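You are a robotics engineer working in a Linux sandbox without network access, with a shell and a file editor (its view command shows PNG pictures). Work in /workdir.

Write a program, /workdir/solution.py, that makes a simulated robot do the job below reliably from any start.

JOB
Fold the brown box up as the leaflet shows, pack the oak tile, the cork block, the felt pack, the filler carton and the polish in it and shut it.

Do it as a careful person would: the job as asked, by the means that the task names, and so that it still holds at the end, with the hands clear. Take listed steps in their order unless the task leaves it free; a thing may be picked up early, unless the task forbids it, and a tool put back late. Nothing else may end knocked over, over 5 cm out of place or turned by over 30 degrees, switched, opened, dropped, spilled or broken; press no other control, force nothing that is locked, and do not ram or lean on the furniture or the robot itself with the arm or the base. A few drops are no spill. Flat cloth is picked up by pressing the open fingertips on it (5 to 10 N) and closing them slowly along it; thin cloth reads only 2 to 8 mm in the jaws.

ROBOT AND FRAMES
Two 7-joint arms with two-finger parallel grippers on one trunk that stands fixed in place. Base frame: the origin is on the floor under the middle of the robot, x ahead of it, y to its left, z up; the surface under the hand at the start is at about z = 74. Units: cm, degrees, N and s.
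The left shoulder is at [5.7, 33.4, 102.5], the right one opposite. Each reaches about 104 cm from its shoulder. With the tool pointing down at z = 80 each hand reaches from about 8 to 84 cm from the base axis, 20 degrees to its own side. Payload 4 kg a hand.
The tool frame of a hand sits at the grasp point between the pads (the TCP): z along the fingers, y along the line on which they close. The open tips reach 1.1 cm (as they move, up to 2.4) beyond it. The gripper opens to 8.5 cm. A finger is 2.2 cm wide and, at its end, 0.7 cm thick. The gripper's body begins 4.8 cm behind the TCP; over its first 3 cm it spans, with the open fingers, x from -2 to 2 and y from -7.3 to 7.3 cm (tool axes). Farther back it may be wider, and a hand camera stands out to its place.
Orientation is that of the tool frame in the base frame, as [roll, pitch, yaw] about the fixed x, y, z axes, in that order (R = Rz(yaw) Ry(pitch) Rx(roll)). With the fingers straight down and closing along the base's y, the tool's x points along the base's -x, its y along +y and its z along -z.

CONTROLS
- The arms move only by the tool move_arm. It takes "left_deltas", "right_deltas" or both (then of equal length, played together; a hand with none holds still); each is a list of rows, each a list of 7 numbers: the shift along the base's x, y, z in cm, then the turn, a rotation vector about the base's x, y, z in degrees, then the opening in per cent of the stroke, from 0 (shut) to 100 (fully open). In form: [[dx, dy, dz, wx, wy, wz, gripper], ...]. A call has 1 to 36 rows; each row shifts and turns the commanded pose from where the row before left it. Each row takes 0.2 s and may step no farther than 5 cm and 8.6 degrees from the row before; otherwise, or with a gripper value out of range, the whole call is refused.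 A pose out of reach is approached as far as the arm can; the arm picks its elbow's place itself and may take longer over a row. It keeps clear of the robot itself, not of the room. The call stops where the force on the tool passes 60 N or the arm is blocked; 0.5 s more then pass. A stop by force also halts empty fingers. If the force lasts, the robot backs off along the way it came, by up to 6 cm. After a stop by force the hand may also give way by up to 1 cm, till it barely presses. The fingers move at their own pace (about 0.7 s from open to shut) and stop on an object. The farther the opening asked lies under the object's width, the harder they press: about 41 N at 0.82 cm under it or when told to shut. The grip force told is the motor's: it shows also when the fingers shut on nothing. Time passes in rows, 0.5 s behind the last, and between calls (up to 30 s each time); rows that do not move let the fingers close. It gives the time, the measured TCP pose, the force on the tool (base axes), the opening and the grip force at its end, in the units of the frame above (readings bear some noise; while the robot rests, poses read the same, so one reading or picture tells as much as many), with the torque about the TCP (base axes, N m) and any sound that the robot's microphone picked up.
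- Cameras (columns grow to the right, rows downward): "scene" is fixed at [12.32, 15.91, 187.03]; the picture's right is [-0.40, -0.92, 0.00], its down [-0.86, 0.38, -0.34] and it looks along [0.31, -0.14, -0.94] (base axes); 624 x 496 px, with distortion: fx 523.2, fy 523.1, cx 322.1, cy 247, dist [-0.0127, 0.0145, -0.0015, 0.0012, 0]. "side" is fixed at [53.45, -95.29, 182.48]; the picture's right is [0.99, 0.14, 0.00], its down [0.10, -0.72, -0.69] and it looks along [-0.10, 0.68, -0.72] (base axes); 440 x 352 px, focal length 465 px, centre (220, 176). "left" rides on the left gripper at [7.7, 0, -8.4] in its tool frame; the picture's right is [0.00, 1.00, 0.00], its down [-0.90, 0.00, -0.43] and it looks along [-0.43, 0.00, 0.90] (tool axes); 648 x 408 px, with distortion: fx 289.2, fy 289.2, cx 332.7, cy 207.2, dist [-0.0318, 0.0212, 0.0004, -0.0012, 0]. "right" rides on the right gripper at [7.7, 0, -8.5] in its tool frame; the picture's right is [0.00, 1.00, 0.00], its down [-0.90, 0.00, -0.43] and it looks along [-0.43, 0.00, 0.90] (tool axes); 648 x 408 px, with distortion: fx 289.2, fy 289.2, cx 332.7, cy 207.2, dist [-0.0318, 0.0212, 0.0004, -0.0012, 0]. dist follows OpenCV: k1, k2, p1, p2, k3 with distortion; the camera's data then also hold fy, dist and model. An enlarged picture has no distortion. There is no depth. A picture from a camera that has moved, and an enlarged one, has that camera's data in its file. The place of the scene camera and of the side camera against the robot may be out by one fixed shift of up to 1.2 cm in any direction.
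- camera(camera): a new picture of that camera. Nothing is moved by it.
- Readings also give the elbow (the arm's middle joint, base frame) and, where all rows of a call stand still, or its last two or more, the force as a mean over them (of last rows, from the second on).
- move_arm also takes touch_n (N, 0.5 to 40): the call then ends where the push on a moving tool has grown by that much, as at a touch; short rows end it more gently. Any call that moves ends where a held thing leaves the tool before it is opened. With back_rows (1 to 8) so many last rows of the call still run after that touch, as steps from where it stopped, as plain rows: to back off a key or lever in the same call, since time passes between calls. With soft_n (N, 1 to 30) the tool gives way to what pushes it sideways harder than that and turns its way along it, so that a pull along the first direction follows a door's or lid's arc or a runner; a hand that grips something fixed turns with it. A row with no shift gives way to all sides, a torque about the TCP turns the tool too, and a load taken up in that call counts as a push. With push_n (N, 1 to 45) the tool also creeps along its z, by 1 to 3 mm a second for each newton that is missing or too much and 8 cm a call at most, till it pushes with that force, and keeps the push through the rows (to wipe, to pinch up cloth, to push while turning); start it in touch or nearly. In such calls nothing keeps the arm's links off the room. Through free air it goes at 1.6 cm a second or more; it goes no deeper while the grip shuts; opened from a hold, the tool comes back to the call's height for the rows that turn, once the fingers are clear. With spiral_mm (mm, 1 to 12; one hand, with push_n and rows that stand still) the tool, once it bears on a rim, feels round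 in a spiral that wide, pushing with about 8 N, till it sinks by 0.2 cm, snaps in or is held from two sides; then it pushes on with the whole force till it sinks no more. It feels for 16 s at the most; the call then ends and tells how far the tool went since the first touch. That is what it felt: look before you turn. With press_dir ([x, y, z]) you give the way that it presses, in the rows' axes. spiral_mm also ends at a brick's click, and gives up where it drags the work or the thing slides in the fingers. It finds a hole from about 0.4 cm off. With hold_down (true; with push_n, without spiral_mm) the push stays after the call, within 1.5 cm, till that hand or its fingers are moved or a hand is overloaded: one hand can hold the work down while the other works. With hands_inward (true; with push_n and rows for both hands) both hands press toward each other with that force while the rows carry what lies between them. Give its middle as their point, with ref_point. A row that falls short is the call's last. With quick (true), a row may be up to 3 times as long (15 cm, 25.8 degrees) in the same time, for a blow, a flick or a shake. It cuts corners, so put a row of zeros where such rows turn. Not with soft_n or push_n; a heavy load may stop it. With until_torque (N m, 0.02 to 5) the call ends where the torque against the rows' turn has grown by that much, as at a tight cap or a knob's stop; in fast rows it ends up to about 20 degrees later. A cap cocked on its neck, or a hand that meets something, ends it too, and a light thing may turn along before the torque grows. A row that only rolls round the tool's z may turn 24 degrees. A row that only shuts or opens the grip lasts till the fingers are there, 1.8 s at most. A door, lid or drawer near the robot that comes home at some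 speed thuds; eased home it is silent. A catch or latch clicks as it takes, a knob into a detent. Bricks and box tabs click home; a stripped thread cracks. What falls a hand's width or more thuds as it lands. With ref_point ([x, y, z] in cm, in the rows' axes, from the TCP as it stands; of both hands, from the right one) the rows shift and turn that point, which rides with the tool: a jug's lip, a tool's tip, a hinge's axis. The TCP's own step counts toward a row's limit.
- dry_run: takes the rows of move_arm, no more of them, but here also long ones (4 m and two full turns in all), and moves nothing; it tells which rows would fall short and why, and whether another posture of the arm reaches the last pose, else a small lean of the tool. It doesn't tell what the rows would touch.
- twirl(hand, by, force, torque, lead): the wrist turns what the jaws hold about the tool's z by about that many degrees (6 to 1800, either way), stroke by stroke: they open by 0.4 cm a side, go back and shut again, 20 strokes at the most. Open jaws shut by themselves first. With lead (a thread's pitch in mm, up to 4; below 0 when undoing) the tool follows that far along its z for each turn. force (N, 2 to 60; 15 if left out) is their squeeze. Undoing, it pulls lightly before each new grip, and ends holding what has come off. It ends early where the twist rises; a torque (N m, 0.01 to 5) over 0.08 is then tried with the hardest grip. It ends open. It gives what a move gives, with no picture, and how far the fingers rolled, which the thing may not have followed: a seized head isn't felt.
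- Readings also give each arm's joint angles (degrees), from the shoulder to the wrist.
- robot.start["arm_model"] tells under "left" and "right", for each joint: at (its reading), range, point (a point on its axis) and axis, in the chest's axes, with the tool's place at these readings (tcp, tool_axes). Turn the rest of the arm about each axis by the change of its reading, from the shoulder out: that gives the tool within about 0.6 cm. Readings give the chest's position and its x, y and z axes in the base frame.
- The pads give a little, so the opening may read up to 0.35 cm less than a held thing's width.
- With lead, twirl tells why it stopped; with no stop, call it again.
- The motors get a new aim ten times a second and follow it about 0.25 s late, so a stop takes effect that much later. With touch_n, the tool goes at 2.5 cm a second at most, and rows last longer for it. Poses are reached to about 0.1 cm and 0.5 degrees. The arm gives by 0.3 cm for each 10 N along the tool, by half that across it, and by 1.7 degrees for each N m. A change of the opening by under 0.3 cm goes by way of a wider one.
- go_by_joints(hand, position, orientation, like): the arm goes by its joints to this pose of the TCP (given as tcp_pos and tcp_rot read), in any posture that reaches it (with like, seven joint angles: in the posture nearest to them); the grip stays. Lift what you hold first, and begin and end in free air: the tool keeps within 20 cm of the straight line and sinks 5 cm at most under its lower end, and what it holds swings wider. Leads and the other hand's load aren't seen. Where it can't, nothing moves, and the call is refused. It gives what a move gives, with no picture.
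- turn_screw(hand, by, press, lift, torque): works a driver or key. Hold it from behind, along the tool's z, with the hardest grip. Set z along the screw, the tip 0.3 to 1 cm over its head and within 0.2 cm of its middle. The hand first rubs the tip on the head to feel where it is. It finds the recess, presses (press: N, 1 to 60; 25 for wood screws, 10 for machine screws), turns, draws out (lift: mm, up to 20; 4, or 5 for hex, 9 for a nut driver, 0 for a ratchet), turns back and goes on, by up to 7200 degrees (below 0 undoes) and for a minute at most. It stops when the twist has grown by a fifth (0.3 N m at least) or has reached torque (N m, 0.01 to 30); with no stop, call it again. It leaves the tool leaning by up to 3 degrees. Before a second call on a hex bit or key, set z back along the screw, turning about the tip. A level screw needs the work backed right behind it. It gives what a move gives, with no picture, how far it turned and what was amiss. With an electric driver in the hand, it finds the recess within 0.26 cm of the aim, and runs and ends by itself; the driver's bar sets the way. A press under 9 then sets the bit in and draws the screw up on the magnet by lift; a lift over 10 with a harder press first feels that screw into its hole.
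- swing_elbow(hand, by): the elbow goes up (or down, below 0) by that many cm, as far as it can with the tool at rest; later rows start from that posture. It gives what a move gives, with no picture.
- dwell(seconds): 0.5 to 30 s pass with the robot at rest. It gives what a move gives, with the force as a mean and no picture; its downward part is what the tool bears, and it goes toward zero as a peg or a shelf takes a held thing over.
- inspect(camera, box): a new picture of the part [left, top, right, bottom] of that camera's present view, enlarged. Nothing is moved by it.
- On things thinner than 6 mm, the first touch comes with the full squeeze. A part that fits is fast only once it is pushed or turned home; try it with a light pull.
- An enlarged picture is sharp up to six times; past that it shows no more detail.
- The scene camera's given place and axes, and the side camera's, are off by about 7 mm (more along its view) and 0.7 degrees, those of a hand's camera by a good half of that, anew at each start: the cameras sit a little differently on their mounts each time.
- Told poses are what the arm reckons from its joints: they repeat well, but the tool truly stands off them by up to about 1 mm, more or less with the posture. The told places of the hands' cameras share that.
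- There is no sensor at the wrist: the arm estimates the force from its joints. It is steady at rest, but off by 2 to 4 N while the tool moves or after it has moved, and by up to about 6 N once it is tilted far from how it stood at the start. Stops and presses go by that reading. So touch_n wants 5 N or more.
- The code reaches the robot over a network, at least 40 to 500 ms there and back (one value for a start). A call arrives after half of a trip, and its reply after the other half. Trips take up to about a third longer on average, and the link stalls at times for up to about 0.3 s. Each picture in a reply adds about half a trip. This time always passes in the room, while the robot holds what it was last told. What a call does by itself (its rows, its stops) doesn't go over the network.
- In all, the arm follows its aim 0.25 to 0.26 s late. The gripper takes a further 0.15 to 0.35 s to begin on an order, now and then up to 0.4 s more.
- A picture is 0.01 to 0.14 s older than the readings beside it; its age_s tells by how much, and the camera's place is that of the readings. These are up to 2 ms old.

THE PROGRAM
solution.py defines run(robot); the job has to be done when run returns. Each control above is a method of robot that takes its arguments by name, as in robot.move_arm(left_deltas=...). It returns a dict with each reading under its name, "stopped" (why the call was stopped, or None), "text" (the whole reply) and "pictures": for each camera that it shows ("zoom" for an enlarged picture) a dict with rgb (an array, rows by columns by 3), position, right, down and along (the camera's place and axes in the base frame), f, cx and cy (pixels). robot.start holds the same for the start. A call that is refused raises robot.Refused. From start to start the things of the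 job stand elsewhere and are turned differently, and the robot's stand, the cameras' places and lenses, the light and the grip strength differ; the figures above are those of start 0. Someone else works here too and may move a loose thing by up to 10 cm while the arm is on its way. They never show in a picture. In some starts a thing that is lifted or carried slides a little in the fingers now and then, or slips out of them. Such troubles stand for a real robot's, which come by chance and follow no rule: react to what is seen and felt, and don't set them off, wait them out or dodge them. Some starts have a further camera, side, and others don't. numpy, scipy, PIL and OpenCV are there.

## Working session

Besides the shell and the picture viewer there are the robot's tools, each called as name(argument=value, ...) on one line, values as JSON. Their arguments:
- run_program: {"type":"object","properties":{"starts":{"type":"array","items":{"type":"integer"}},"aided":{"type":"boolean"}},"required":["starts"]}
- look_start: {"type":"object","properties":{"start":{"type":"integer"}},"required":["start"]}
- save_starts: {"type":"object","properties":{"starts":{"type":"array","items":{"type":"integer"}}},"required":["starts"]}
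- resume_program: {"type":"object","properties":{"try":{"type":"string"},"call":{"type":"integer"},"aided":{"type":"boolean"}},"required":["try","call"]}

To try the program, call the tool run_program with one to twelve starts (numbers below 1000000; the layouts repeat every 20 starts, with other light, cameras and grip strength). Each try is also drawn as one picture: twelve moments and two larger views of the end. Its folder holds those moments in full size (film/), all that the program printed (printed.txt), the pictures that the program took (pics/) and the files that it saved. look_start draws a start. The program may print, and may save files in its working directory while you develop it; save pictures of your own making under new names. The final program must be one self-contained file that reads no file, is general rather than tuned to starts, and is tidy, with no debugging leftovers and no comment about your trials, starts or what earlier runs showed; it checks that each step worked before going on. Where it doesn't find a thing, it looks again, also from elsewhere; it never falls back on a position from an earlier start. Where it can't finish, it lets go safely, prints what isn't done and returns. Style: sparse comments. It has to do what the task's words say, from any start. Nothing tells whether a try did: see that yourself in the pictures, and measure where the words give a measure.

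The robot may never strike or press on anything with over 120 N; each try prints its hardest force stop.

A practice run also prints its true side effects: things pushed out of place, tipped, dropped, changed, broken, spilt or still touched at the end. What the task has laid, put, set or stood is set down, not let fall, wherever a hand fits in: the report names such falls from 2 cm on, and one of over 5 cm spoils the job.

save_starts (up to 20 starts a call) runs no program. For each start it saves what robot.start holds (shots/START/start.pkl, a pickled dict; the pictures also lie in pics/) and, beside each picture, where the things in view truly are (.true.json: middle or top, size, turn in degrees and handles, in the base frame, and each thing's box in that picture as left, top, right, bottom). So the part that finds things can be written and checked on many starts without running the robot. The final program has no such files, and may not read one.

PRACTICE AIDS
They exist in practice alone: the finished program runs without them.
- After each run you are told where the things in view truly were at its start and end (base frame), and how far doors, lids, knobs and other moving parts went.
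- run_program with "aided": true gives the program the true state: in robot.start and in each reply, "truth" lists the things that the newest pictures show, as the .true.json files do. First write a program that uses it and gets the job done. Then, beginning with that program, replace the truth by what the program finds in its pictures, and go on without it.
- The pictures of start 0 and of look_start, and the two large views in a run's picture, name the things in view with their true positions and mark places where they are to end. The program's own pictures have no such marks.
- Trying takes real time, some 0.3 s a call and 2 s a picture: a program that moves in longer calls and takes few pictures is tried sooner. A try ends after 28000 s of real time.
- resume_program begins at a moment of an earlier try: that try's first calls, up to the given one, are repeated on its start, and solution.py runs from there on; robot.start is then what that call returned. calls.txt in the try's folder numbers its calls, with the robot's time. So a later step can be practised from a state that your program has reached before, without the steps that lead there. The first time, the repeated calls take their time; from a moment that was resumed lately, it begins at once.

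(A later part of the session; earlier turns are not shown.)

```bash
cd /workdir && ls && wc -l geo.py vis.py rig.py plan.py job.py dev.py && cat geo.py rig.py
```

```text
dev.py
fake.py
fall.sh
fitk.py
fks.py
geo.py
job.py
last.py
lifts.py
looks.pkl
looks.py
mk.py
mont.py
my
pics
plan.py
rep.py
rig.py
runs
saved.pkl
shots
solution.py
start0
util.py
vis.py
  182 geo.py
  197 vis.py
  229 rig.py
  240 plan.py
  437 job.py
  117 dev.py
 1402 total
from collections import namedtuple
from contextlib import suppress
from functools import cached_property, partial

import cv2
import numpy as np
from scipy.optimize import least_squares
from scipy.spatial import cKDTree
from scipy.spatial.transform import Rotation as Rot

HANDS = ('left', 'right')
OTHER = {'left': 'right', 'right': 'left'}
OUTWARD = {'left': 1.0, 'right': -1.0}
TABLE = 74.0

# The box's frame lies on the table under the middle of its floor: U leads away from the robot, V toward the lid.
U, V, UP = np.eye(3)
SIDES = {-1: 'near', 1: 'far'}
CARD = 0.3
SIDE_U, WING_U = 10.15, 9.7
EAR_V, WALL_V, LID_V, FLAP_V, INNER_EDGE = 10.32, 10.66, 15.55, 35.85, 20.9
WALL, LID, WING, FLAP = 4.9, 20.3, 4.1, 3.95


class Trouble(Exception):
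    pass


class Slip(Trouble):
    pass


def turn(vec):
    return Rot.from_rotvec(np.asarray(vec, float), degrees=True).as_matrix()


def rotvec(R):
    return Rot.from_matrix(R).as_rotvec(degrees=True)


def unit(v):
    return np.asarray(v, float) / (np.linalg.norm(v, axis=-1, keepdims=True) + 1e-12)


def dot(a, b):
    return (a * b).sum(-1)


def excess(value, limit):
    return np.maximum(0, value - limit)


def at_height(point, z):
    return np.append(point[:2], z)


def rotvec_between(a, b):
    axis = np.cross(a, b)
    size = np.linalg.norm(axis)
    return axis * np.degrees(np.arctan2(size, a @ b)) / max(size, 1e-12)


def cos(deg):
    return np.cos(np.radians(deg))


def sin(deg):
    return np.sin(np.radians(deg))


def heading(deg):
    return np.array([cos(deg), sin(deg), 0.0])


def bearing(v):
    return np.degrees(np.arctan2(v[1], v[0]))


def wrap(deg, period=360):
    return (deg + period / 2) % period - period / 2


def grid(*axes):
    return np.stack(np.meshgrid(*axes, indexing='ij'), -1).reshape(-1, len(axes)).astype(float)


def placed(points, pose):
    """Points of a thing in the base frame, at a pose (x, y, yaw) on the table or at an array of poses."""
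    x, y, yaw = np.moveaxis(np.asarray(pose, float), -1, 0)[..., None]
    u, v, z = np.asarray(points, float).T
    c, s = cos(yaw), sin(yaw)
    return np.stack([x + c * u - s * v, y + s * u + c * v, TABLE + z + 0 * x], -1)


def differ(pose, other, shift=1.0, angle=3.0):
    return bool(np.any(np.abs(pose - other) > [shift, shift, angle]))


def mirrored(*half):
    return list(half) + [(-u, v) for u, v in half[::-1]]


# Each panel: its parent, the way outward from its crease, the crease's place along that way, and its flat outline.
PANELS = {
    'floor': (None, V, 0.0, mirrored((SIDE_U, -WALL_V), (SIDE_U, WALL_V))),
    'front wall': ('floor', -V, WALL_V, mirrored((10.3, -WALL_V), (10.3, -15.54))),
    'wall top': ('front wall', -V, 15.54, mirrored((10.3, -15.54), (10.3, -16.24))),
    'inner wall': ('wall top', -V, 16.24, mirrored((9.9, -16.24), (9.57, -INNER_EDGE), (7.3, -INNER_EDGE), (7.1, -21.2),
                                                   (4.2, -21.2), (4.0, -INNER_EDGE))),
    'back wall': ('floor', V, WALL_V, mirrored((SIDE_U, WALL_V), (SIDE_U, LID_V))),
    'lid': ('back wall', V, LID_V, mirrored((WING_U, LID_V), (WING_U, FLAP_V))),
    'flap': ('lid', V, FLAP_V, mirrored((9.2, FLAP_V), (8.05, FLAP_V + FLAP))),
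    **{f'{name} {part}': (parent, out, crease, [(side * u, v) for u, v in outline])
       for side, name in SIDES.items() for part, parent, out, crease, outline in (
           ('side', 'floor', side * U, SIDE_U, [(SIDE_U, -EAR_V), (15.07, -EAR_V), (15.07, EAR_V), (SIDE_U, EAR_V)]),
           ('front ear', name + ' side', -V, EAR_V, [(10.55, -EAR_V), (14.9, -EAR_V), (14.9, -14.25), (13.9, -16.3), (10.55, -16.3)]),
           ('back ear', name + ' side', V, EAR_V, [(10.55, EAR_V), (14.9, EAR_V), (14.9, 13.9), (13.9, 15.9), (10.55, 15.9)]),
           ('wing', 'lid', side * U, WING_U, [(WING_U, 16.2), (10.7, 16.3), (12.0, 17.5), (13.0, 19.0), (13.8, 20.6),
                                              (13.8, 33.45), (WING_U, 35.1)]))},
}
LOCKED = {'front wall': 90, 'wall top': 95, 'inner wall': 85,
          **{f'{name} {part}': 90 for name in SIDES.values() for part in ('side', 'front ear')}}


def rim(outline, spacing=0.8):
    """Points along an outline, and the way outward at each."""
    corners = np.array([(u, v, 0.0) for u, v in outline])
    ahead = np.roll(corners, -1, 0)
    sense = np.sign(np.cross(corners, ahead)[:, 2].sum())
    points, normals = [], []
    for a, b in zip(corners, ahead):
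        count = round(np.linalg.norm(b - a) / spacing)
        points += [a + (b - a) * (k + 0.5) / count for k in range(count)]
        normals += [sense * np.cross(unit(b - a), UP)] * count
    return np.array(points), np.array(normals)


def field(outline, spacing=2.5):
    """Points along an outline and spread over what it encloses."""
    low, high = np.min(outline, 0), np.max(outline, 0)
    inner = grid(*[np.arange(a + 1.5, b - 1, spacing) for a, b in zip(low, high)], [0])
    return np.vstack([rim(outline, 1.2)[0], inner])


CORNERS = {name: np.array([(u, v, 0.0) for u, v in panel[3]]) for name, panel in PANELS.items()}
RIMS = {name: rim(panel[3]) for name, panel in PANELS.items()}
FIELDS = {name: field(panel[3]) for name, panel in PANELS.items()}


def frames(bends):
    """The turn and the shift that take each panel's middle plane from the flat blank to its folded place."""
    found = {None: (np.eye(3), CARD / 2 * UP)}
    for name, (parent, out, crease, _) in PANELS.items():
        R, t = found[parent]
        bent = R @ turn(bends[name] * np.cross(out, UP))
        found[name] = bent, t + crease * (R - bent) @ out
    del found[None]
    return found


def folded(parts, bends):
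    return [parts[name] @ R.T + t for name, (R, t) in frames(bends).items()]


# The things to pack, in their order: length, width and height, and a place in the box (u, v, heading of the length).
SIZES = {'oak tile': (7.5, 4.4, 1.8), 'cork block': (6.3, 4.1, 1.9), 'felt pack': (5.4, 5.4, 1.8),
         'filler carton': (8.0, 3.0, 1.7), 'polish': (5.3, 5.3, 1.9)}
SLOTS = {'oak tile': (-4.4, 4.1, 0), 'cork block': (0.0, -3.4, 90), 'felt pack': (-5.55, -3.2, 0),
         'filler carton': (4.2, 4.5, 0), 'polish': (5.55, -3.2, 0)}
ROUND = 'polish'
LEAFLET = grid(np.linspace(0, 1, 14) ** 1.5, np.linspace(-1, 1, 44)) @ [[15.7, 0, 25.5], [0, 21.5, 0]]


def top_rim(name, size, outset=0.0):
    """Points round a thing's top face, that far outside its edge."""
    if name == ROUND:
        ring = np.array([heading(a) for a in range(0, 360, 15)])
    else:
        ring = np.array([turn(a * UP) @ [1, s, 0] for a in (0, 90, 180, 270) for s in np.linspace(-0.85, 0.85, 6)])
    return ring * (np.array(size) / 2 + outset) + size[2] * UP




TIP, TIP_TO_WRIST, STROKE = 2.4, 33.4, 8.5
UPPER_ARM, FOREARM, REACH = 42.1, 31.4, 71.0
JOINT_STIFFNESS, TOOL_STIFFNESS, MOST_GIVE = 1e5, 30.0, 3.3
EASY_JOINTS = np.array([[-150, 12, -150, 0, -150, 22, -152], [150, 115, 150, 137, 150, 108, 152]])
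SWIVELS = {32: 0, 52: 4, 12: 4, -12: 10}
CRUISE = 9.0
PAD = grid([-1.1, 1.1], [-0.72, 0.72], [0])
# Spheres round the shut hand: place from the finger tips in tool axes, radius, and the share of the opening that moves it.
HAND_SHAPE = np.array([[x, side * y, z, r, side / 2] for side in (-1, 1) for x, y, z, r in (
    (0.55, 0.35, -0.5, 0.6), (-0.55, 0.35, -0.5, 0.6), (0.45, 0.7, -1.6, 0.8), (-0.45, 0.7, -1.6, 0.8),
    (0, 0.8, -3.3, 1.4), (0, 1.5, -5.6, 2))] + [
    [0, 4, -9, 2.5, 0], [0, -4, -9, 2.5, 0], [0, 0, -11, 4, 0], [7.7, 0, -11.5, 2.6, 0], [0, 0, -16, 4.4, 0],
    [5.5, 2.8, -18.5, 2.8, 0], [5.5, -2.8, -18.5, 2.8, 0], [0, 0, -22, 4.6, 0], [0, 0, -28, 4.8, 0], [0, 0, -33.4, 5.8, 0]])

Goal = namedtuple('Goal', 'tip attitude opening swivel')


def attitude(cam, lean=(0.0, 0.0)):
    """Fingers down, the camera toward the heading cam, the wrist leaning by the level vector lean (degrees)."""
    x = heading(cam)
    return turn([-lean[1], lean[0], 0]) @ np.column_stack([x, [x[1], -x[0], 0], -UP])


def leading_point(A, way):
    """The lowest point of the pads' edge that leads when they go that way."""
    corners = PAD @ A.T
    a, b = corners[np.argsort(corners @ way)[2:]]
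    share = np.clip(0.5 + (a[2] - b[2]) / 0.3, 0, 1)
    return a + share * (b - a)


def sole(A):
    return (PAD @ A.T)[:, 2].min()


def shortening(opening):
    """How far the finger tips draw back from their shut place at that opening."""
    return 5.69 - np.sqrt(5.715 ** 2 - (opening / 2 - 0.55) ** 2)


def gap(a, b):
    """The least room between two sets of spheres."""
    apart = np.linalg.norm(a[..., :, None, :3] - b[..., None, :, :3], axis=-1)
    return (apart - a[..., :, None, 3] - b[..., None, :, 3]).min()


class Arm:
    """An arm's geometry. Its swivel is the elbow's angle round the line from shoulder to wrist: 0 is up, outward is positive."""

    def __init__(self, hand, start):
        self.shoulder = np.array(start['arm_model'][hand]['point'][0]) * [1, 1, 0] + start['chest position']
        self.mirror = np.array([1, OUTWARD[hand], 1])

    def elbow_axes(self, wrist):
        line = unit(wrist - self.shoulder)
        out = unit(np.cross(UP, line))
        return line, np.cross(line, out), self.mirror[1] * out

    def swivel(self, elbow, wrist):
        return bearing([axis @ (elbow - self.shoulder) for axis in self.elbow_axes(wrist)[1:]])

    def compliance(self, elbow, wrist, tip):
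        """How far the finger tips give, in cm per newton."""
        upper = unit(elbow - self.shoulder)
        axes = [UP, unit(np.cross(UP, upper)), upper, unit(np.cross(upper, wrist - elbow))]
        J = np.cross(axes, [tip - self.shoulder] * 3 + [tip - elbow])
        return J.T @ J / JOINT_STIFFNESS + np.eye(3) / TOOL_STIFFNESS

    def posture(self, tip, R, opening, swivel):
        """The joint angles, their strain (0 is easy) and the spheres round the arm, at a pose or at an array of poses."""
        opening, swivel = np.asarray(opening, float)[..., None], np.asarray(swivel, float)[..., None]
        wrist = tip - TIP_TO_WRIST * R[..., 2]
        stretch = np.linalg.norm(wrist - self.shoulder, axis=-1)
        line, up, out = self.elbow_axes(wrist)
        along = np.minimum((stretch ** 2 + UPPER_ARM ** 2 - FOREARM ** 2) / (2 * stretch), UPPER_ARM - 0.01)[..., None]
        elbow = self.shoulder + along * line + np.sqrt(UPPER_ARM ** 2 - along ** 2) * (cos(swivel) * up + sin(swivel) * out)
        joints, (x, y, z) = [], np.eye(3)
        for link in unit([elbow - self.shoulder, wrist - elbow, R[..., 2]]) * self.mirror:
            joints += [np.arctan2(dot(link, y), dot(link, x)), np.arccos(dot(link, z))]
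            y, z = unit(np.cross(z, link)), link
            x = np.cross(y, z)
        back = -R[..., 0] * self.mirror
        joints = np.degrees(np.stack([-joints[0], *joints[1:], np.arctan2(dot(back, y), dot(back, x))], -1))
        strain = 30 * excess(stretch, REACH) + excess(stretch, REACH - 5) + 4 * np.abs(joints - np.clip(joints, *EASY_JOINTS)).sum(-1)
        moves = HAND_SHAPE[:, 4]
        local = HAND_SHAPE[:, :3] + (opening * moves)[..., None] * V - (shortening(opening) * (moves != 0))[..., None] * UP
        links = np.stack([elbow + s * (end - elbow) for end in (wrist, self.shoulder) for s in (0.0, 0.25, 0.5, 0.75)], -2)
        centres = np.concatenate([tip[..., None, :] + local @ np.swapaxes(R, -1, -2), links], -2)
        radii = np.broadcast_to(np.append(HAND_SHAPE[:, 3], [5.8] * 8), centres.shape[:-1])
        return joints, strain, np.concatenate([centres, radii[..., None]], -1)


class Rig:
    """Both hands, moved by the point of their shut finger tips in the frame of the box."""

    def __init__(self, robot):
        self.robot = robot
        self.last = robot.start
        self.arm = {hand: Arm(hand, robot.start) for hand in HANDS}
        self.aim = {hand: self.measured(hand) for hand in HANDS}
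        self.opening = dict.fromkeys(HANDS, STROKE)
        self.pose = np.array([52.0, -5.0, 0.0])
        self.clicks = 0

    @property
    def axes(self):
        return turn(self.pose[2] * UP)

    def to_base(self, p):
        return at_height(self.pose, TABLE) + np.asarray(p, float) @ self.axes.T

    def to_box(self, p):
        return (p - at_height(self.pose, TABLE)) @ self.axes

    def reading(self, hand, name):
        return np.array(self.last[f'{hand}_{name}'], float)

    def measured(self, hand):
        return self.reading(hand, 'tcp_pos'), Rot.from_euler('xyz', self.reading(hand, 'tcp_rot'), degrees=True).as_matrix()

    def limb(self, hand):
        """The elbow, the wrist and the finger tips in the base frame."""
        p, R = self.measured(hand)
        return self.reading(hand, 'elbow'), p + (TIP - TIP_TO_WRIST) * R[:, 2], p + TIP * R[:, 2]

    def tip(self, hand):
        return self.to_box(self.limb(hand)[2])

    def aimed(self, hand):
        p, R = self.aim[hand]
        return self.to_box(p + TIP * R[:, 2])

    def att(self, hand):
        return self.axes.T @ self.aim[hand][1]

    def swivel(self, hand):
        return self.arm[hand].swivel(*self.limb(hand)[:2])

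    def force(self, hand):
        return self.reading(hand, 'wrist_force') @ self.axes

    def give(self, hand):
        return self.axes.T @ self.arm[hand].compliance(*self.limb(hand)) @ self.axes

    def grips(self, hand):
        return self.reading(hand, 'gripper_force') > 6 and self.reading(hand, 'width') > 0.12

    def posture(self, hand, tip, A, opening, swivel):
        return self.arm[hand].posture(self.to_base(tip), self.axes @ A, opening, swivel)

    def call(self, control, **arguments):
        try:
            reply = getattr(self.robot, control)(**arguments)
        except self.robot.Refused as refusal:
            raise Trouble(f'{control} was refused: {refusal}') from refusal
        self.clicks += str(reply.get('heard')).count('click')
        if 'left_tcp_pos' in reply:
            self.last = reply
        return reply

    def move(self, ways, step=3.0, rest=0, **options):
        """Runs each hand through its waypoints (tip, attitude, opening), of which the last two may be left out.

        Tells whether a touch has ended the move.
        """
        rows = {hand: [] for hand in ways}
        now = {hand: (*self.aim[hand], self.opening[hand]) for hand in ways}
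        for i in range(max(map(len, ways.values())) + rest):
            legs, count = {}, 1
            for hand, way in ways.items():
                point = way[min(i, len(way) - 1)]
                tip, A, opening = ((point if isinstance(point, tuple) else (point,)) + (None, None))[:3]
                p0, R0, opening0 = now[hand]
                R = R0 if A is None else self.axes @ A
                now[hand] = self.to_base(tip) - TIP * R[:, 2], R, opening0 if opening is None else float(np.clip(opening, 0, STROKE))
                shift, spin = now[hand][0] - p0, rotvec(R @ R0.T)
                count = max(count, int(np.ceil(max(np.linalg.norm(shift) / step, np.linalg.norm(spin) / 8.4))))
                legs[hand] = np.append(shift, spin)
            for hand in ways:
                rows[hand] += [(legs[hand] / count).round(6).tolist() + [100 * now[hand][2] / STROKE]] * count
        for k in range(0, max(map(len, rows.values())), 36):
            part = {hand: rows[hand][k:k + 36] for hand in ways}
            reply = self.call('move_arm', **{hand + '_deltas': part[hand] for hand in ways}, **options)
            self.opening.update({hand: part[hand][-1][6] * STROKE / 100 for hand in ways})
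            if reply['stopped'] or any('out of reach' in key for key in reply):
                self.aim.update({hand: self.measured(hand) for hand in (HANDS if reply['stopped'] else ways)})
                if 'left the tool' in str(reply['stopped']):
                    raise Slip('it has slipped from the fingers')
                if reply['stopped'] and 'touch_n' in options:
                    return True
                raise Trouble(reply['stopped'] or 'a place is out of reach')
        self.aim.update({hand: now[hand][:2] for hand in ways})
        return False

    def persist(self, ways, **options):
        """Moves with card between the fingers, and goes on where the robot takes the card's giving way for a lost grip."""
        ends = {hand: ways.get(hand, [(self.aimed(hand), self.att(hand))])[-1:] for hand in HANDS}
        for ways in (ways, ends, ends):
            with suppress(Slip):
                return self.move(ways, **options)

    def wait_until(self, moment):
        if moment - self.last['time_s'] > 0.5:
            self.call('dwell', seconds=moment - self.last['time_s'])

    def go_by_joints(self, hand, tip, A, swivel):
        R = self.axes @ A
        p = self.to_base(tip) - TIP * R[:, 2]
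        self.call('go_by_joints', hand=hand, position=p.tolist(), like=self.posture(hand, tip, A, 0, swivel)[0].tolist(),
                  orientation=Rot.from_matrix(R).as_euler('xyz', degrees=True).tolist())
        self.aim[hand] = p, R

    def set_elbow(self, hand, swivel):
        """Swings the elbow round in stages, so that the tool hardly leaves its place."""
        now = self.swivel(hand)
        if abs(swivel - now) > 12:
            for stage in np.linspace(now, swivel, int(abs(swivel - now) / 32) + 2)[1:]:
                self.go_by_joints(hand, self.aimed(hand), self.att(hand), stage)

    def unwind(self, hand):
        """Takes the arm to a high posture with all its joints far from their limits."""
        self.go_by_joints(hand, self.to_box(self.arm[hand].shoulder + [40, 0, 2]), self.axes.T @ attitude(-90 * OUTWARD[hand]), 0)

    def rise(self, hands=HANDS, height=CRUISE):
        ways = {hand: [self.tip(hand), at_height(self.tip(hand), height)] for hand in hands if self.aimed(hand)[2] < height - 0.5}
        if ways:
            self.move(ways, step=4.0)
```

```bash
cd /workdir && cat vis.py
```

```text
# Tints run between two ends, as print or shade mixes in.
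TINTS = {'oak tile': ((-0.02, 0.11, 0.2), (0.0, 0.08, -0.05)), 'cork block': ((0.09, -0.15, 0.05), (0.11, -0.18, -0.2)),
         'felt pack': ((-0.58, -0.04, -0.25), (-0.28, 0.11, 0.22)), 'filler carton': ((0.65, 0.09, -0.65), (0.2, 0.15, 0.0)),
         'polish': ((-0.11, 0.14, 0.45), (-0.07, 0.03, 0.1)), 'card': ((0.0, 0.0, 0.1), (0.03, -0.05, -1.2)),
         'table': ((-0.36, 0.14, -0.1), (-0.34, 0.08, -1.2)), 'grey': ((-0.15, 0.24, 0.3), (-0.15, 0.2, -2.0))}
TO_TINT, BLACK = np.float32([[1, 0, 0], [-1, -1, 1], [0, 1, 0]]), 4
TINT_SPREAD = np.array([0.04, 0.035, 0.2], np.float32)
TABLE_TINT = np.array([-0.35, 0.13, -0.2])
CAMERA_LEEWAY = np.array([0.7, 0.7, 1.5, 0.7, 0.7, 0.7])


class View:
    """A picture. Its tint is log(R/G), log(B/G) and log G, each less that of the card."""

    def __init__(self, camera, picture, offsets):
        self.camera, self.offsets = camera, offsets
        self.position = np.array(picture['position'], float)
        self.axes = np.array([picture[key] for key in ('right', 'down', 'along')], float).T
        self.focal = np.array([picture['f'], picture.get('fy') or picture['f']])
        self.centre = np.array([picture['cx'], picture['cy']])
        self.lens = np.zeros(5) if picture.get('dist') is None else picture['dist']
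        tint = np.log(cv2.GaussianBlur(np.asarray(picture['rgb'], np.float32), (0, 0), 0.7) + BLACK) @ TO_TINT
        some = tint[::4, ::4][tint[::4, ::4, 2] > 4.2]
        table, card = some[some[:, 0] < -0.12] - TABLE_TINT, some[(some[:, 0] > 0.03) & (some[:, 1] < -0.09)]
        sample = table if len(table) > min(800, len(card)) else card
        self.card_tint = np.median(sample if len(sample) else tint.reshape(-1, 3), 0).astype(np.float32)
        self.tint = tint - self.card_tint
        red, blue, light = cv2.split(self.tint)
        self.table = ((red < -0.25) & (light > -1.2)).astype(np.float32)
        self.card = ((red > -0.08) & (red < 0.3) & (blue < 0.06) & (light > -1.5)).astype(np.float32)
        self.white = ((np.abs(red + 0.12) < 0.07) & (blue > 0.1) & (light > -0.15)).astype(np.float32)

    @cached_property
    def likeness(self):
        """For each of TINTS, how much each pixel looks like it rather than like the others, from 0 to 1."""
        nearness = {}
        for name, ends in TINTS.items():
            clipped = np.minimum((ends + self.card_tint) @ np.linalg.inv(TO_TINT), np.log(255 + BLACK)) @ TO_TINT
            a, b = np.float32(clipped - self.card_tint) / TINT_SPREAD
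            off = self.tint / TINT_SPREAD - a
            off -= np.clip(off @ (b - a) / max((b - a) @ (b - a), 0.01), 0, 1)[..., None] * (b - a)
            nearness[name] = np.exp(-2 * np.linalg.norm(off, axis=2))
        total = sum(nearness.values()) + np.float32(0.001)
        return {name: np.minimum(1, 1.4 * near / total) for name, near in nearness.items()}

    def project(self, points, offset=None):
        offset = self.offsets[self.camera] if offset is None else offset
        seen = ((points - self.position) @ self.axes - offset[:3]) @ turn(offset[3:])
        x, y = np.moveaxis(np.clip(seen[..., :2] / np.maximum(seen[..., 2:], 0.5), -3, 3), -1, 0)
        k1, k2, p1, p2, k3 = self.lens
        r2 = np.minimum(x * x + y * y, 2.2)
        scale = 1 + r2 * (k1 + r2 * (k2 + r2 * k3))
        bent = [x * scale + 2 * p1 * x * y + p2 * (r2 + 2 * x * x), y * scale + 2 * p2 * x * y + p1 * (r2 + 2 * y * y)]
        return np.stack(bent, -1) * self.focal + self.centre

    def read(self, image, points):
        return pick(image, self.project(points))

    def silhouette(self, pose, bends):
        mask = np.zeros(self.card.shape, np.uint8)
        for name, (R, t) in frames(bends).items():
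            points = np.vstack([CORNERS[name], RIMS[name][0]]) @ R.T + t
            points = placed(np.vstack([points + CARD / 2 * R[:, 2], points - CARD / 2 * R[:, 2]]), pose)
            seen = (points - self.position) @ self.axes
            points = points[np.abs(seen[:, :2]).max(1) < 3 * seen[:, 2]]
            if len(points) > 2:
                cv2.fillConvexPoly(mask, cv2.convexHull(np.int32(8 * self.project(points))), 1, shift=3)
        return mask.astype(np.float32)

    def edges(self, pose, bends, span):
        """Finds where card gives way to table within span cm of the box's outline.

        Gives the flat points, the pixels found for them, the normals in the picture and a weight (0 where none was found).
        """
        flat, points, tangents, normals = {}, [], [], []
        for name, (R, t) in frames(bends).items():
            p, n = RIMS[name]
            spin = turn(pose[2] * UP) @ R
            sight = (self.position - placed(p @ R.T + t, pose)) @ spin
            flat[name] = p - CARD / 2 * np.sign(sight[:, 2:] * (sight * n).sum(1, keepdims=True)) * UP
            points.append(placed(flat[name] @ R.T + t, pose))
            tangents.append(np.cross(n, UP) @ spin.T)
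            normals.append(n @ spin.T)
        points = np.vstack(points)
        pixels = self.project(points)
        normal = (self.project(points + 0.1 * np.vstack(tangents)) - pixels)[:, ::-1] * [1, -1]
        normal *= np.sign((normal * (self.project(points + 0.1 * np.vstack(normals)) - pixels)).sum(1, keepdims=True))
        normal /= np.linalg.norm(normal, axis=1, keepdims=True) + 1e-9
        scale = self.focal[0] / np.maximum((points - self.position) @ self.axes[:, 2], 8)
        steps = np.arange(-30, 31)
        red = pick(self.tint[..., 0] + 0.17, pixels[:, None] + steps[:, None] * normal[:, None]) - 0.17
        card, table = [pick(image, pixels[:, None] + steps[:, None] * normal[:, None]) > 0.9 for image in (self.card, self.table)]
        fall = (red[:, 2:-4] - red[:, 4:-2]) * card[:, :-6] * table[:, 6:] * (np.abs(steps[3:-3]) <= 1 + span * scale[:, None])
        best = fall.argmax(1)
        window = np.take_along_axis(red, best[:, None] + np.arange(7), 1)
        share = np.clip((window - window[:, -1:]) / np.maximum(window[:, :1] - window[:, -1:], 0.1), 0, 1)
        found = (fall.max(1) > 0.06) & (pick(self.silhouette(pose, bends), pixels[:, None] + [[2], [4]] * normal[:, None]).max(1) < 0.5)
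        return flat, pixels + (steps[best] - 0.8 + share.sum(1))[:, None] * normal, normal, found / (0.4 + 0.05 * scale)


def pick(image, pixels):
    flat = np.ascontiguousarray(pixels, np.float32).reshape(-1, pixels.shape[-2], 2)
    parts = [cv2.remap(image, flat[k:k + 30000], None, cv2.INTER_LINEAR) for k in range(0, len(flat), 30000)]
    return np.concatenate(parts).reshape(pixels.shape[:-1] + image.shape[2:])


def search(score, pose, span, step, finest=0.1):
    """The pose with the highest score within span of a pose, on ever finer grids."""
    span, step = np.array(span, float), np.array(step, float)
    while True:
        poses = pose + grid(*[np.arange(-round(a / b), round(a / b) + 1) * b for a, b in zip(span, step)])
        scores = np.concatenate([score(poses[k:k + 2000]) for k in range(0, len(poses), 2000)])
        pose = poses[scores.argmax()]
        if step[0] <= finest:
            return pose, scores.max()
        span, step = step, step / 3


def locate_box(views, pose, bends, span):
    """A coarse pose: the one at which the panels cover most card and least table."""
    points = np.vstack(folded({name: p - 0.5 * n for name, (p, n) in RIMS.items()}, bends))[::4]
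    images = [view.card - 2 * view.table for view in views]
    return search(lambda poses: sum(view.read(image, placed(points, poses)).mean(1) for view, image in zip(views, images)),
                  pose, span, (2.5, 2.5, 7.5), 0.3)[0]


def locate_bend(views, pose, bends, name):
    """A panel's coarse bend: the one, near to that expected, at which the box covers most card and least table."""
    middle = placed(folded(CORNERS, bends)[list(PANELS).index(name)], pose).mean(0)
    weights = [(np.linalg.norm(middle - view.position) / view.focal[0]) ** 2 * (1 if view.camera in HANDS else 0.4) for view in views]
    images = [(view.card - view.table) * np.float32(weight) for view, weight in zip(views, weights)]

    def area(bend):
        return sum((view.silhouette(pose, {**bends, name: bend}) * image).sum() for view, image in zip(views, images))
    return max(np.arange(-60.0 * name.endswith(' ear'), 115, 6), key=lambda bend: area(bend) - min(0.3 * abs(bend - bends[name]), 3))


def fit_box(views, pose, bends, fast=(), calibrate=False):
    """Fits the outline to the pictures, with the cameras' offsets if asked. Gives the pose, the bends and the edge points' number."""
    slack, bends = [name for name, bend in bends.items() if bend and name not in fast], dict(bends)
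    offsets = views[0].offsets
    cameras = sorted({view.camera for view in views}) if calibrate else []
    prior = np.concatenate([pose, [bends[name] for name in slack], np.zeros(6 * len(cameras))])
    leeway = np.concatenate([[1, 1, 2], [4] * len(slack)] + [CAMERA_LEEWAY * (0.55 if c in HANDS else 1) for c in cameras])

    def unpack(x):
        bends.update(zip(slack, x[3:]))
        offsets.update(zip(cameras, x[3 + len(slack):].reshape(-1, 6).copy()))
        return x[:3]

    def misses(x):
        pose = unpack(x)
        where = frames(bends)
        parts = []
        for view, (flat, pixels, normal, weight) in zip(views, found):
            points = np.vstack([flat[name] @ R.T + t for name, (R, t) in where.items()])[weight > 0]
            miss = ((view.project(placed(points, pose)) - pixels[weight > 0]) * normal[weight > 0]).sum(1) * weight[weight > 0]
            parts.append(0.4 * miss / (1 + miss ** 2) ** 0.3)
        return np.concatenate(parts + [(x - prior) / leeway])
    x = np.concatenate([prior[:3 + len(slack)]] + [offsets[c] for c in cameras])
    for span in (2.5, 1.2, 0.5, 0.25):
        found = [view.edges(unpack(x), bends, span) for view in views]
        result = least_squares(misses, x, x_scale=leeway, max_nfev=8)
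        x = result.x
    return unpack(x), bends, sum(np.count_nonzero(edge[3]) for edge in found)


def locate_leaflet(views, box_pose):
    """The leaflet's pose: white paper above its foot, bare table before the foot and beside it."""
    paper = LEAFLET[::5] * [0.94, 0.96, 0.94] + [0.3, 0, 0.5]
    foot, before = grid([0.4], np.linspace(-20.5, 20.5, 40), [0.65]), grid([-0.6], np.linspace(-21, 21, 40), [0])
    beside = grid(np.linspace(0, 0.4, 8), [-1, 1]) @ [[15.7, 0, 25.5], [0, 22.5, 0]]

    def score(poses):
        return sum(weight * view.read(view.white, placed(points, poses)).mean(1) for view in views
                   for weight, points in ((1, paper), (1, foot), (-1, before), (-0.5, beside)))
    return search(score, np.append(placed([[24, 0, 0]], box_pose)[0, :2], box_pose[2]), (12, 21, 30), (1, 3, 3), 0.2)[0]


def locate_thing(view, name, size, pose, span, level=0.0):
    """The pose of a thing that lies at that level within span cm of a pose, and a score up to 1."""
    inner = np.vstack([top_rim(name, size, inset) for inset in (-0.15, -0.45, -1.0)])
    outer = np.vstack([top_rim(name, size, outset) for outset in (0.15, 0.45)])
    around = top_rim(name, size, 1.2)
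    own, ground = view.likeness[name], view.likeness['table'] + view.likeness['card']

    def score(poses, every=1):
        def read(image, points, height=level):
            return view.read(image, placed(points[::every] + height * UP, poses))
        spill = np.minimum(read(own, outer), read(own, outer, level - size[2]))
        return (read(own, inner).mean(1) - spill.mean(1)) * np.minimum(1, 2.5 * read(ground, around).mean(1))
    turns = name != ROUND
    pose = search(lambda poses: score(poses, 5), pose, (span, span, 90 * turns), (1.2, 1.2, 30), 1.2)[0]
    pose = search(lambda poses: score(poses, 2), pose, (2.4, 2.4, 90 * turns), (0.6, 0.6, 10), 0.6)[0]
    return search(score, pose, (0.6, 0.6, 9 * turns), (0.2, 0.2, 3), 0.05)
```

```bash
cd /workdir && cat plan.py
```

```text
Thing = namedtuple('Thing', 'pose size level')
Option = namedtuple('Option', 'cost poses detail', defaults=[None])
Route = namedtuple('Route', 'cost way swivels spheres touchy')
Choice = namedtuple('Choice', 'cost hand poses detail swivel spheres room')


class Bench(Rig):
    """Keeps track of what is on the table, and finds ways for the arms among it."""

    def __init__(self, robot):
        super().__init__(robot)
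        self.offsets = {camera: np.zeros(6) for camera in robot.start['pictures']}
        self.views = [View(camera, picture, self.offsets) for camera, picture in robot.start['pictures'].items()]
        self.bends = dict.fromkeys(PANELS, 0.0)
        self.fast = set()
        self.things = {}
        self.in_sight = set()
        self.leaflet = None
        self.chosen, self.failed = (), []

    def take_views(self):
        self.views = [View(camera, self.call('camera', camera=camera)['pictures'][camera], self.offsets) for camera in self.offsets]

    def find_box(self, span=(12.5, 12.5, 37.5)):
        """Tells whether the box is in the pictures."""
        guess = locate_box(self.views, self.pose, self.bends, span)
        guesses = [self.pose] + [guess] * differ(guess, self.pose, 1.2)
        pose, bends, count = max((fit_box(self.views, guess, self.bends, self.fast) for guess in guesses), key=lambda fit: fit[2])
        if count > 50:
            self.pose, self.bends = pose, bends
        return count > 50

    def find_thing(self, name, span=13):
        known = self.things.get(name)
        pose, span = (known.pose, span) if known else (self.pose, 70)
        size, best = SIZES[name], 0.55
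        self.in_sight.discard(name)
        for view in self.views:
            found, score = locate_thing(view, name, size, pose, span)
            level = CARD * bool(np.all(np.abs(self.to_box(found)[:2]) < SIDE_U))
            if level:
                found, score = locate_thing(view, name, size, found, 0, level)
            steepness = unit(view.position - at_height(found, TABLE))[2]
            score *= np.interp(steepness, [0.3, 0.6, 0.9], [0.5, 0.85, 1]) * (1.15 if view.camera in HANDS else 0.9)
            if score > best:
                found[2] = pose[2] + wrap(found[2] - pose[2], 90 if size[0] == size[1] else 180)
                best, self.things[name] = score, Thing(found, size, level)
                self.in_sight.add(name)

    def look(self, expected=None):
        """Finds the box and the things anew, with the bends of the panels that were worked on. Tells whether anything has moved."""
        pose, things = self.pose, dict(self.things)
        self.take_views()
        for _ in range(2):
            guess = self.pose
            self.bends.update(expected or {})
            for name in expected or {}:
                self.bends[name] = locate_bend(self.views, self.pose, self.bends, name)
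            if not self.find_box() and not self.find_box((35, 35, 60)):
                raise Trouble('the box is not to be seen')
            if not differ(self.pose, guess):
                break
        for name in things:
            self.find_thing(name)
        return differ(self.pose, pose) or any(differ(self.things[name].pose, thing.pose, 1.7, np.inf) for name, thing in things.items())

    def survey(self):
        """Looks at the blank with the hands turned two ways, which also tells how the cameras sit on their mounts."""
        before = None
        for cam in (90, 0, 90, 0, None):
            if self.find_box((22.5, 35, 45)):
                self.leaflet = locate_leaflet(self.views, self.pose)
                place = fit_box([view for view in self.views if view.camera == 'scene'], self.pose, self.bends)[0]
                if before and not differ(place, before[0], 0.6, 1):
                    self.pose = fit_box(before[1] + self.views, self.pose, self.bends, calibrate=True)[0]
                    break
                before = place, self.views
            if cam is None:
                raise Trouble('the box blank is not to be found')
            self.go_to_lookouts(cam)
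            self.take_views()
        self.leaflet = locate_leaflet(before[1] + self.views, self.pose)
        for views in (before[1], self.views):
            self.views = views
            for name in SIZES:
                self.find_thing(name, 70)

    def seek(self, name):
        for cam, spread in ((90, 0), (90, 22), (0, 12), (-90, 8)):
            self.go_to_lookouts(cam, spread)
            self.look()
            self.find_thing(name, 70)
            if name in self.in_sight:
                return
        raise Trouble('it is not to be seen')

    def obstacles(self, box=True, but=None):
        """Points in the base frame on the leaflet, the things and, if asked, the box's raised panels."""
        parts = [np.zeros((1, 3))]
        if self.leaflet is not None:
            parts.append(placed(LEAFLET - 0.5 * U, self.leaflet))
        for name, (pose, size, level) in self.things.items():
            if name != but:
                top = np.vstack([top_rim(name, size, inset) for inset in (0, -1, -2)])
                parts.append(placed(np.vstack([top, top - UP]) + level * UP, pose))
        if box:
            points = np.vstack(folded(FIELDS, self.bends))
            parts.append(placed(points[points[:, 2] > 1], self.pose))
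        return np.vstack(parts)

    def rank(self, hand, options, obstacles):
        """Weighs each option with each place of the elbow, and sorts them."""
        tips, attitudes, openings = (np.array([[pose[k] for pose in option.poses] for option in options]) for k in range(3))
        tree, choices = cKDTree(obstacles), []
        for swivel, dislike in SWIVELS.items():
            joints, strain, spheres = self.posture(hand, tips, attitudes, openings, swivel)
            room = (tree.query(spheres[..., :3], distance_upper_bound=8)[0] - spheres[..., 3]).min(-1)
            roll = np.abs(joints[:, 0, 6] - self.reading(hand, 'joint angles')[6])
            wound = np.ptp(joints, axis=1).max(-1) > 300
            costs = (strain + 40 * excess(0.8, room)).max(1) + dislike + 0.03 * roll + 100 * wound
            for tip, A, _ in (choice.poses[0] for choice in self.failed if choice.hand == hand):
                costs += 6 * (np.abs(tips[:, 0] - tip).max(1) < 1) + 6 * (np.abs(attitudes[:, 0] - A).max((1, 2)) < 0.1)
            choices += [Choice(option.cost + cost, hand, option.poses, option.detail, swivel, shape.reshape(-1, 4), least)
                        for option, cost, shape, least in zip(options, costs, spheres, room.min(1))]
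        return sorted(choices, key=lambda choice: choice.cost)

    def plan(self, works, helps, obstacles=None):
        """Picks one of the hands' options in works, and one for the other hand from helps(hand, detail), that go together."""
        obstacles = self.obstacles(box=False) if obstacles is None else obstacles
        least, best, helpers = np.inf, None, {}
        for hand, options in works.items():
            for work in self.rank(hand, options, obstacles)[:30]:
                if work.cost > least:
                    break
                key = hand, str(work.detail)
                if key not in helpers:
                    helpers[key] = self.rank(OTHER[hand], helps(OTHER[hand], work.detail), self.obstacles())
                for helper in helpers[key]:
                    if work.cost + helper.cost > least:
                        break
                    room = gap(work.spheres, helper.spheres)
                    cost = work.cost + helper.cost + 15 * excess(3, room) + excess(7, room)
                    if cost < least:
                        least, best = cost, (work, helper)
        return best

    @staticmethod
    def lookouts(hand, cam=90, spread=0):
        """Places over the hand's own end of the box."""
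        out = OUTWARD[hand]
        return [Option(0.3 * (abs(u) + v), [(np.array([u, 6 + out * (16 + spread + v), 18.0]), attitude(-out * cam), 0)])
                for u in (6, 0, -6, -12) for v in (0, 8, 16)]

    def route(self, hand, goal, roll, count, bulge, obstacles):
        """A way to a goal that bulges aside and goes over the obstacles. It is touchy if a straying elbow would straighten the wrist."""
        share = np.linspace(0, 1, count)[:, None]
        p, A = self.aimed(hand), self.att(hand)
        tips = p + share * (goal.tip - p) + np.sqrt(sin(180 * share).clip(0)) * bulge
        attitudes = turn(share * rotvec_between(A[:, 2], goal.attitude[:, 2])) @ A @ turn(share * roll * UP)
        swivels = np.linspace(self.swivel(hand), goal.swivel, count)
        spheres = self.posture(hand, tips, attitudes, max(goal.opening, self.opening[hand]), swivels)[2][:, :len(HAND_SHAPE) - 3, None]
        near = np.linalg.norm(spheres[..., :2] - obstacles[:, :2], axis=-1) < spheres[..., 3] + 4
        need = tips[:, 2] + (near * (obstacles[:, 2] + 2 + spheres[..., 3] - spheres[..., 2])).max((1, 2))
        raised = np.where(need > tips[:, 2], need, 0)
        tips[:, 2] = np.max([need, np.append(raised[1:], 0), np.append(0, raised[:-1])], 0)
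        _, strain, spheres = self.posture(hand, tips, attitudes, goal.opening, swivels)
        cost = strain.max() + 0.3 * np.linalg.norm(bulge) + 0.3 * tips[:, 2].max()
        touchy = min(self.posture(hand, tips, attitudes, 0, swivels + stray)[0][:, 5].min() for stray in (-30, -15, 15, 30)) < 18
        return Route(cost, [(tip, A, goal.opening) for tip, A in zip(tips, attitudes)] + [goal.tip], swivels, spheres[1:-1], touchy)

    def travel(self, goals):
        rolls, count = {}, 4
        for hand, goal in goals.items():
            A = self.att(hand)
            tilt = rotvec_between(A[:, 2], goal.attitude[:, 2])
            roll = bearing(goal.attitude[:, 0] @ turn(tilt) @ A)
            wanted = OUTWARD[hand] * (self.posture(hand, *goal)[0][6] - self.reading(hand, 'joint angles')[6])
            rolls[hand] = roll + 360 * round((wanted - roll) / 360)
            rows = max(np.linalg.norm([*tilt, rolls[hand]]) / 8.2, np.linalg.norm(goal.tip - self.aimed(hand)) / 3.5)
            count = max(count, int(rows) + 2)
        obstacles = self.obstacles()
        routes = [[self.route(hand, goals[hand], rolls[hand], count, np.array([u, OUTWARD[hand] * v, 0]), obstacles)
                   for u, v in ((0, 0), (0, 8), (-8, 0), (8, 0), (-8, 10), (0, 18))] for hand in HANDS]
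        left, right = min(((a, b) for a in routes[0] for b in routes[1]),
                          key=lambda pair: pair[0].cost + pair[1].cost + 10 * excess(4, gap(pair[0].spheres, pair[1].spheres)))
        stride = 5 if left.touchy or right.touchy else count + 1
        for end in range(stride, count + 1 + stride, stride):
            self.move({'left': left.way[end - stride:end], 'right': right.way[end - stride:end]}, step=4.8)
            for hand, route in zip(HANDS, (left, right)):
                self.set_elbow(hand, route.swivels[min(end, count - 1)])
                self.settle(hand)

    def reach(self, goals):
        """Takes both hands to their goals through free air."""
        self.rise()
        for hand in HANDS:
            self.settle(hand)
            joints = self.reading(hand, 'joint angles')
            if joints[5] < 0 or (joints[1] < 0 and abs(joints[0]) > 45):
                self.rise([hand], 24)
                self.unwind(hand)
        self.travel(goals)

    def settle(self, hand):
        """In free air, takes the hand's measured pose for its aim if the two have come apart."""
        (p, R), (q, S) = self.aim[hand], self.measured(hand)
        if np.linalg.norm(p - q) > 0.5 or np.linalg.norm(rotvec(R @ S.T)) > 2:
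            self.aim[hand] = q, S

    def go_to(self, choices):
        self.chosen = choices
        self.reach({choice.hand: Goal(*choice.poses[0], choice.swivel) for choice in choices})

    def go_to_lookouts(self, *how):
        self.go_to(self.plan({'left': self.lookouts('left', *how)}, lambda hand, _: self.lookouts(hand, *how)))

    def take_places(self, plan):
        """Goes to the first poses of what plan() picks and looks; plans anew if something was moved meanwhile."""
        for _ in range(4):
            choices = plan()
            self.go_to(choices)
            if not self.look():
                return choices
        raise Trouble('things keep moving')

    def let_go(self):
        """Sets down or frees whatever the hands hold, and lifts them off the work, the one that holds it down last."""
        for hand in sorted(HANDS, key=lambda hand: -self.tip(hand)[2] - 5 * self.reading(hand, 'width')):
            try:
                if self.grips(hand):
                    width = self.reading(hand, 'width')
                    if width > 1.4:
                        self.move({hand: [at_height(self.tip(hand), -1)]}, step=0.5, touch_n=8)
                    self.move({hand: [(self.tip(hand), None, width + 1.2)]}, rest=4)
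                self.move({hand: [self.tip(hand), self.tip(hand) - 3 * self.att(hand)[:, 2]]})
                self.rise([hand])
            except Trouble as trouble:
                print(f'The {hand} hand did not get clear: {trouble}')
```

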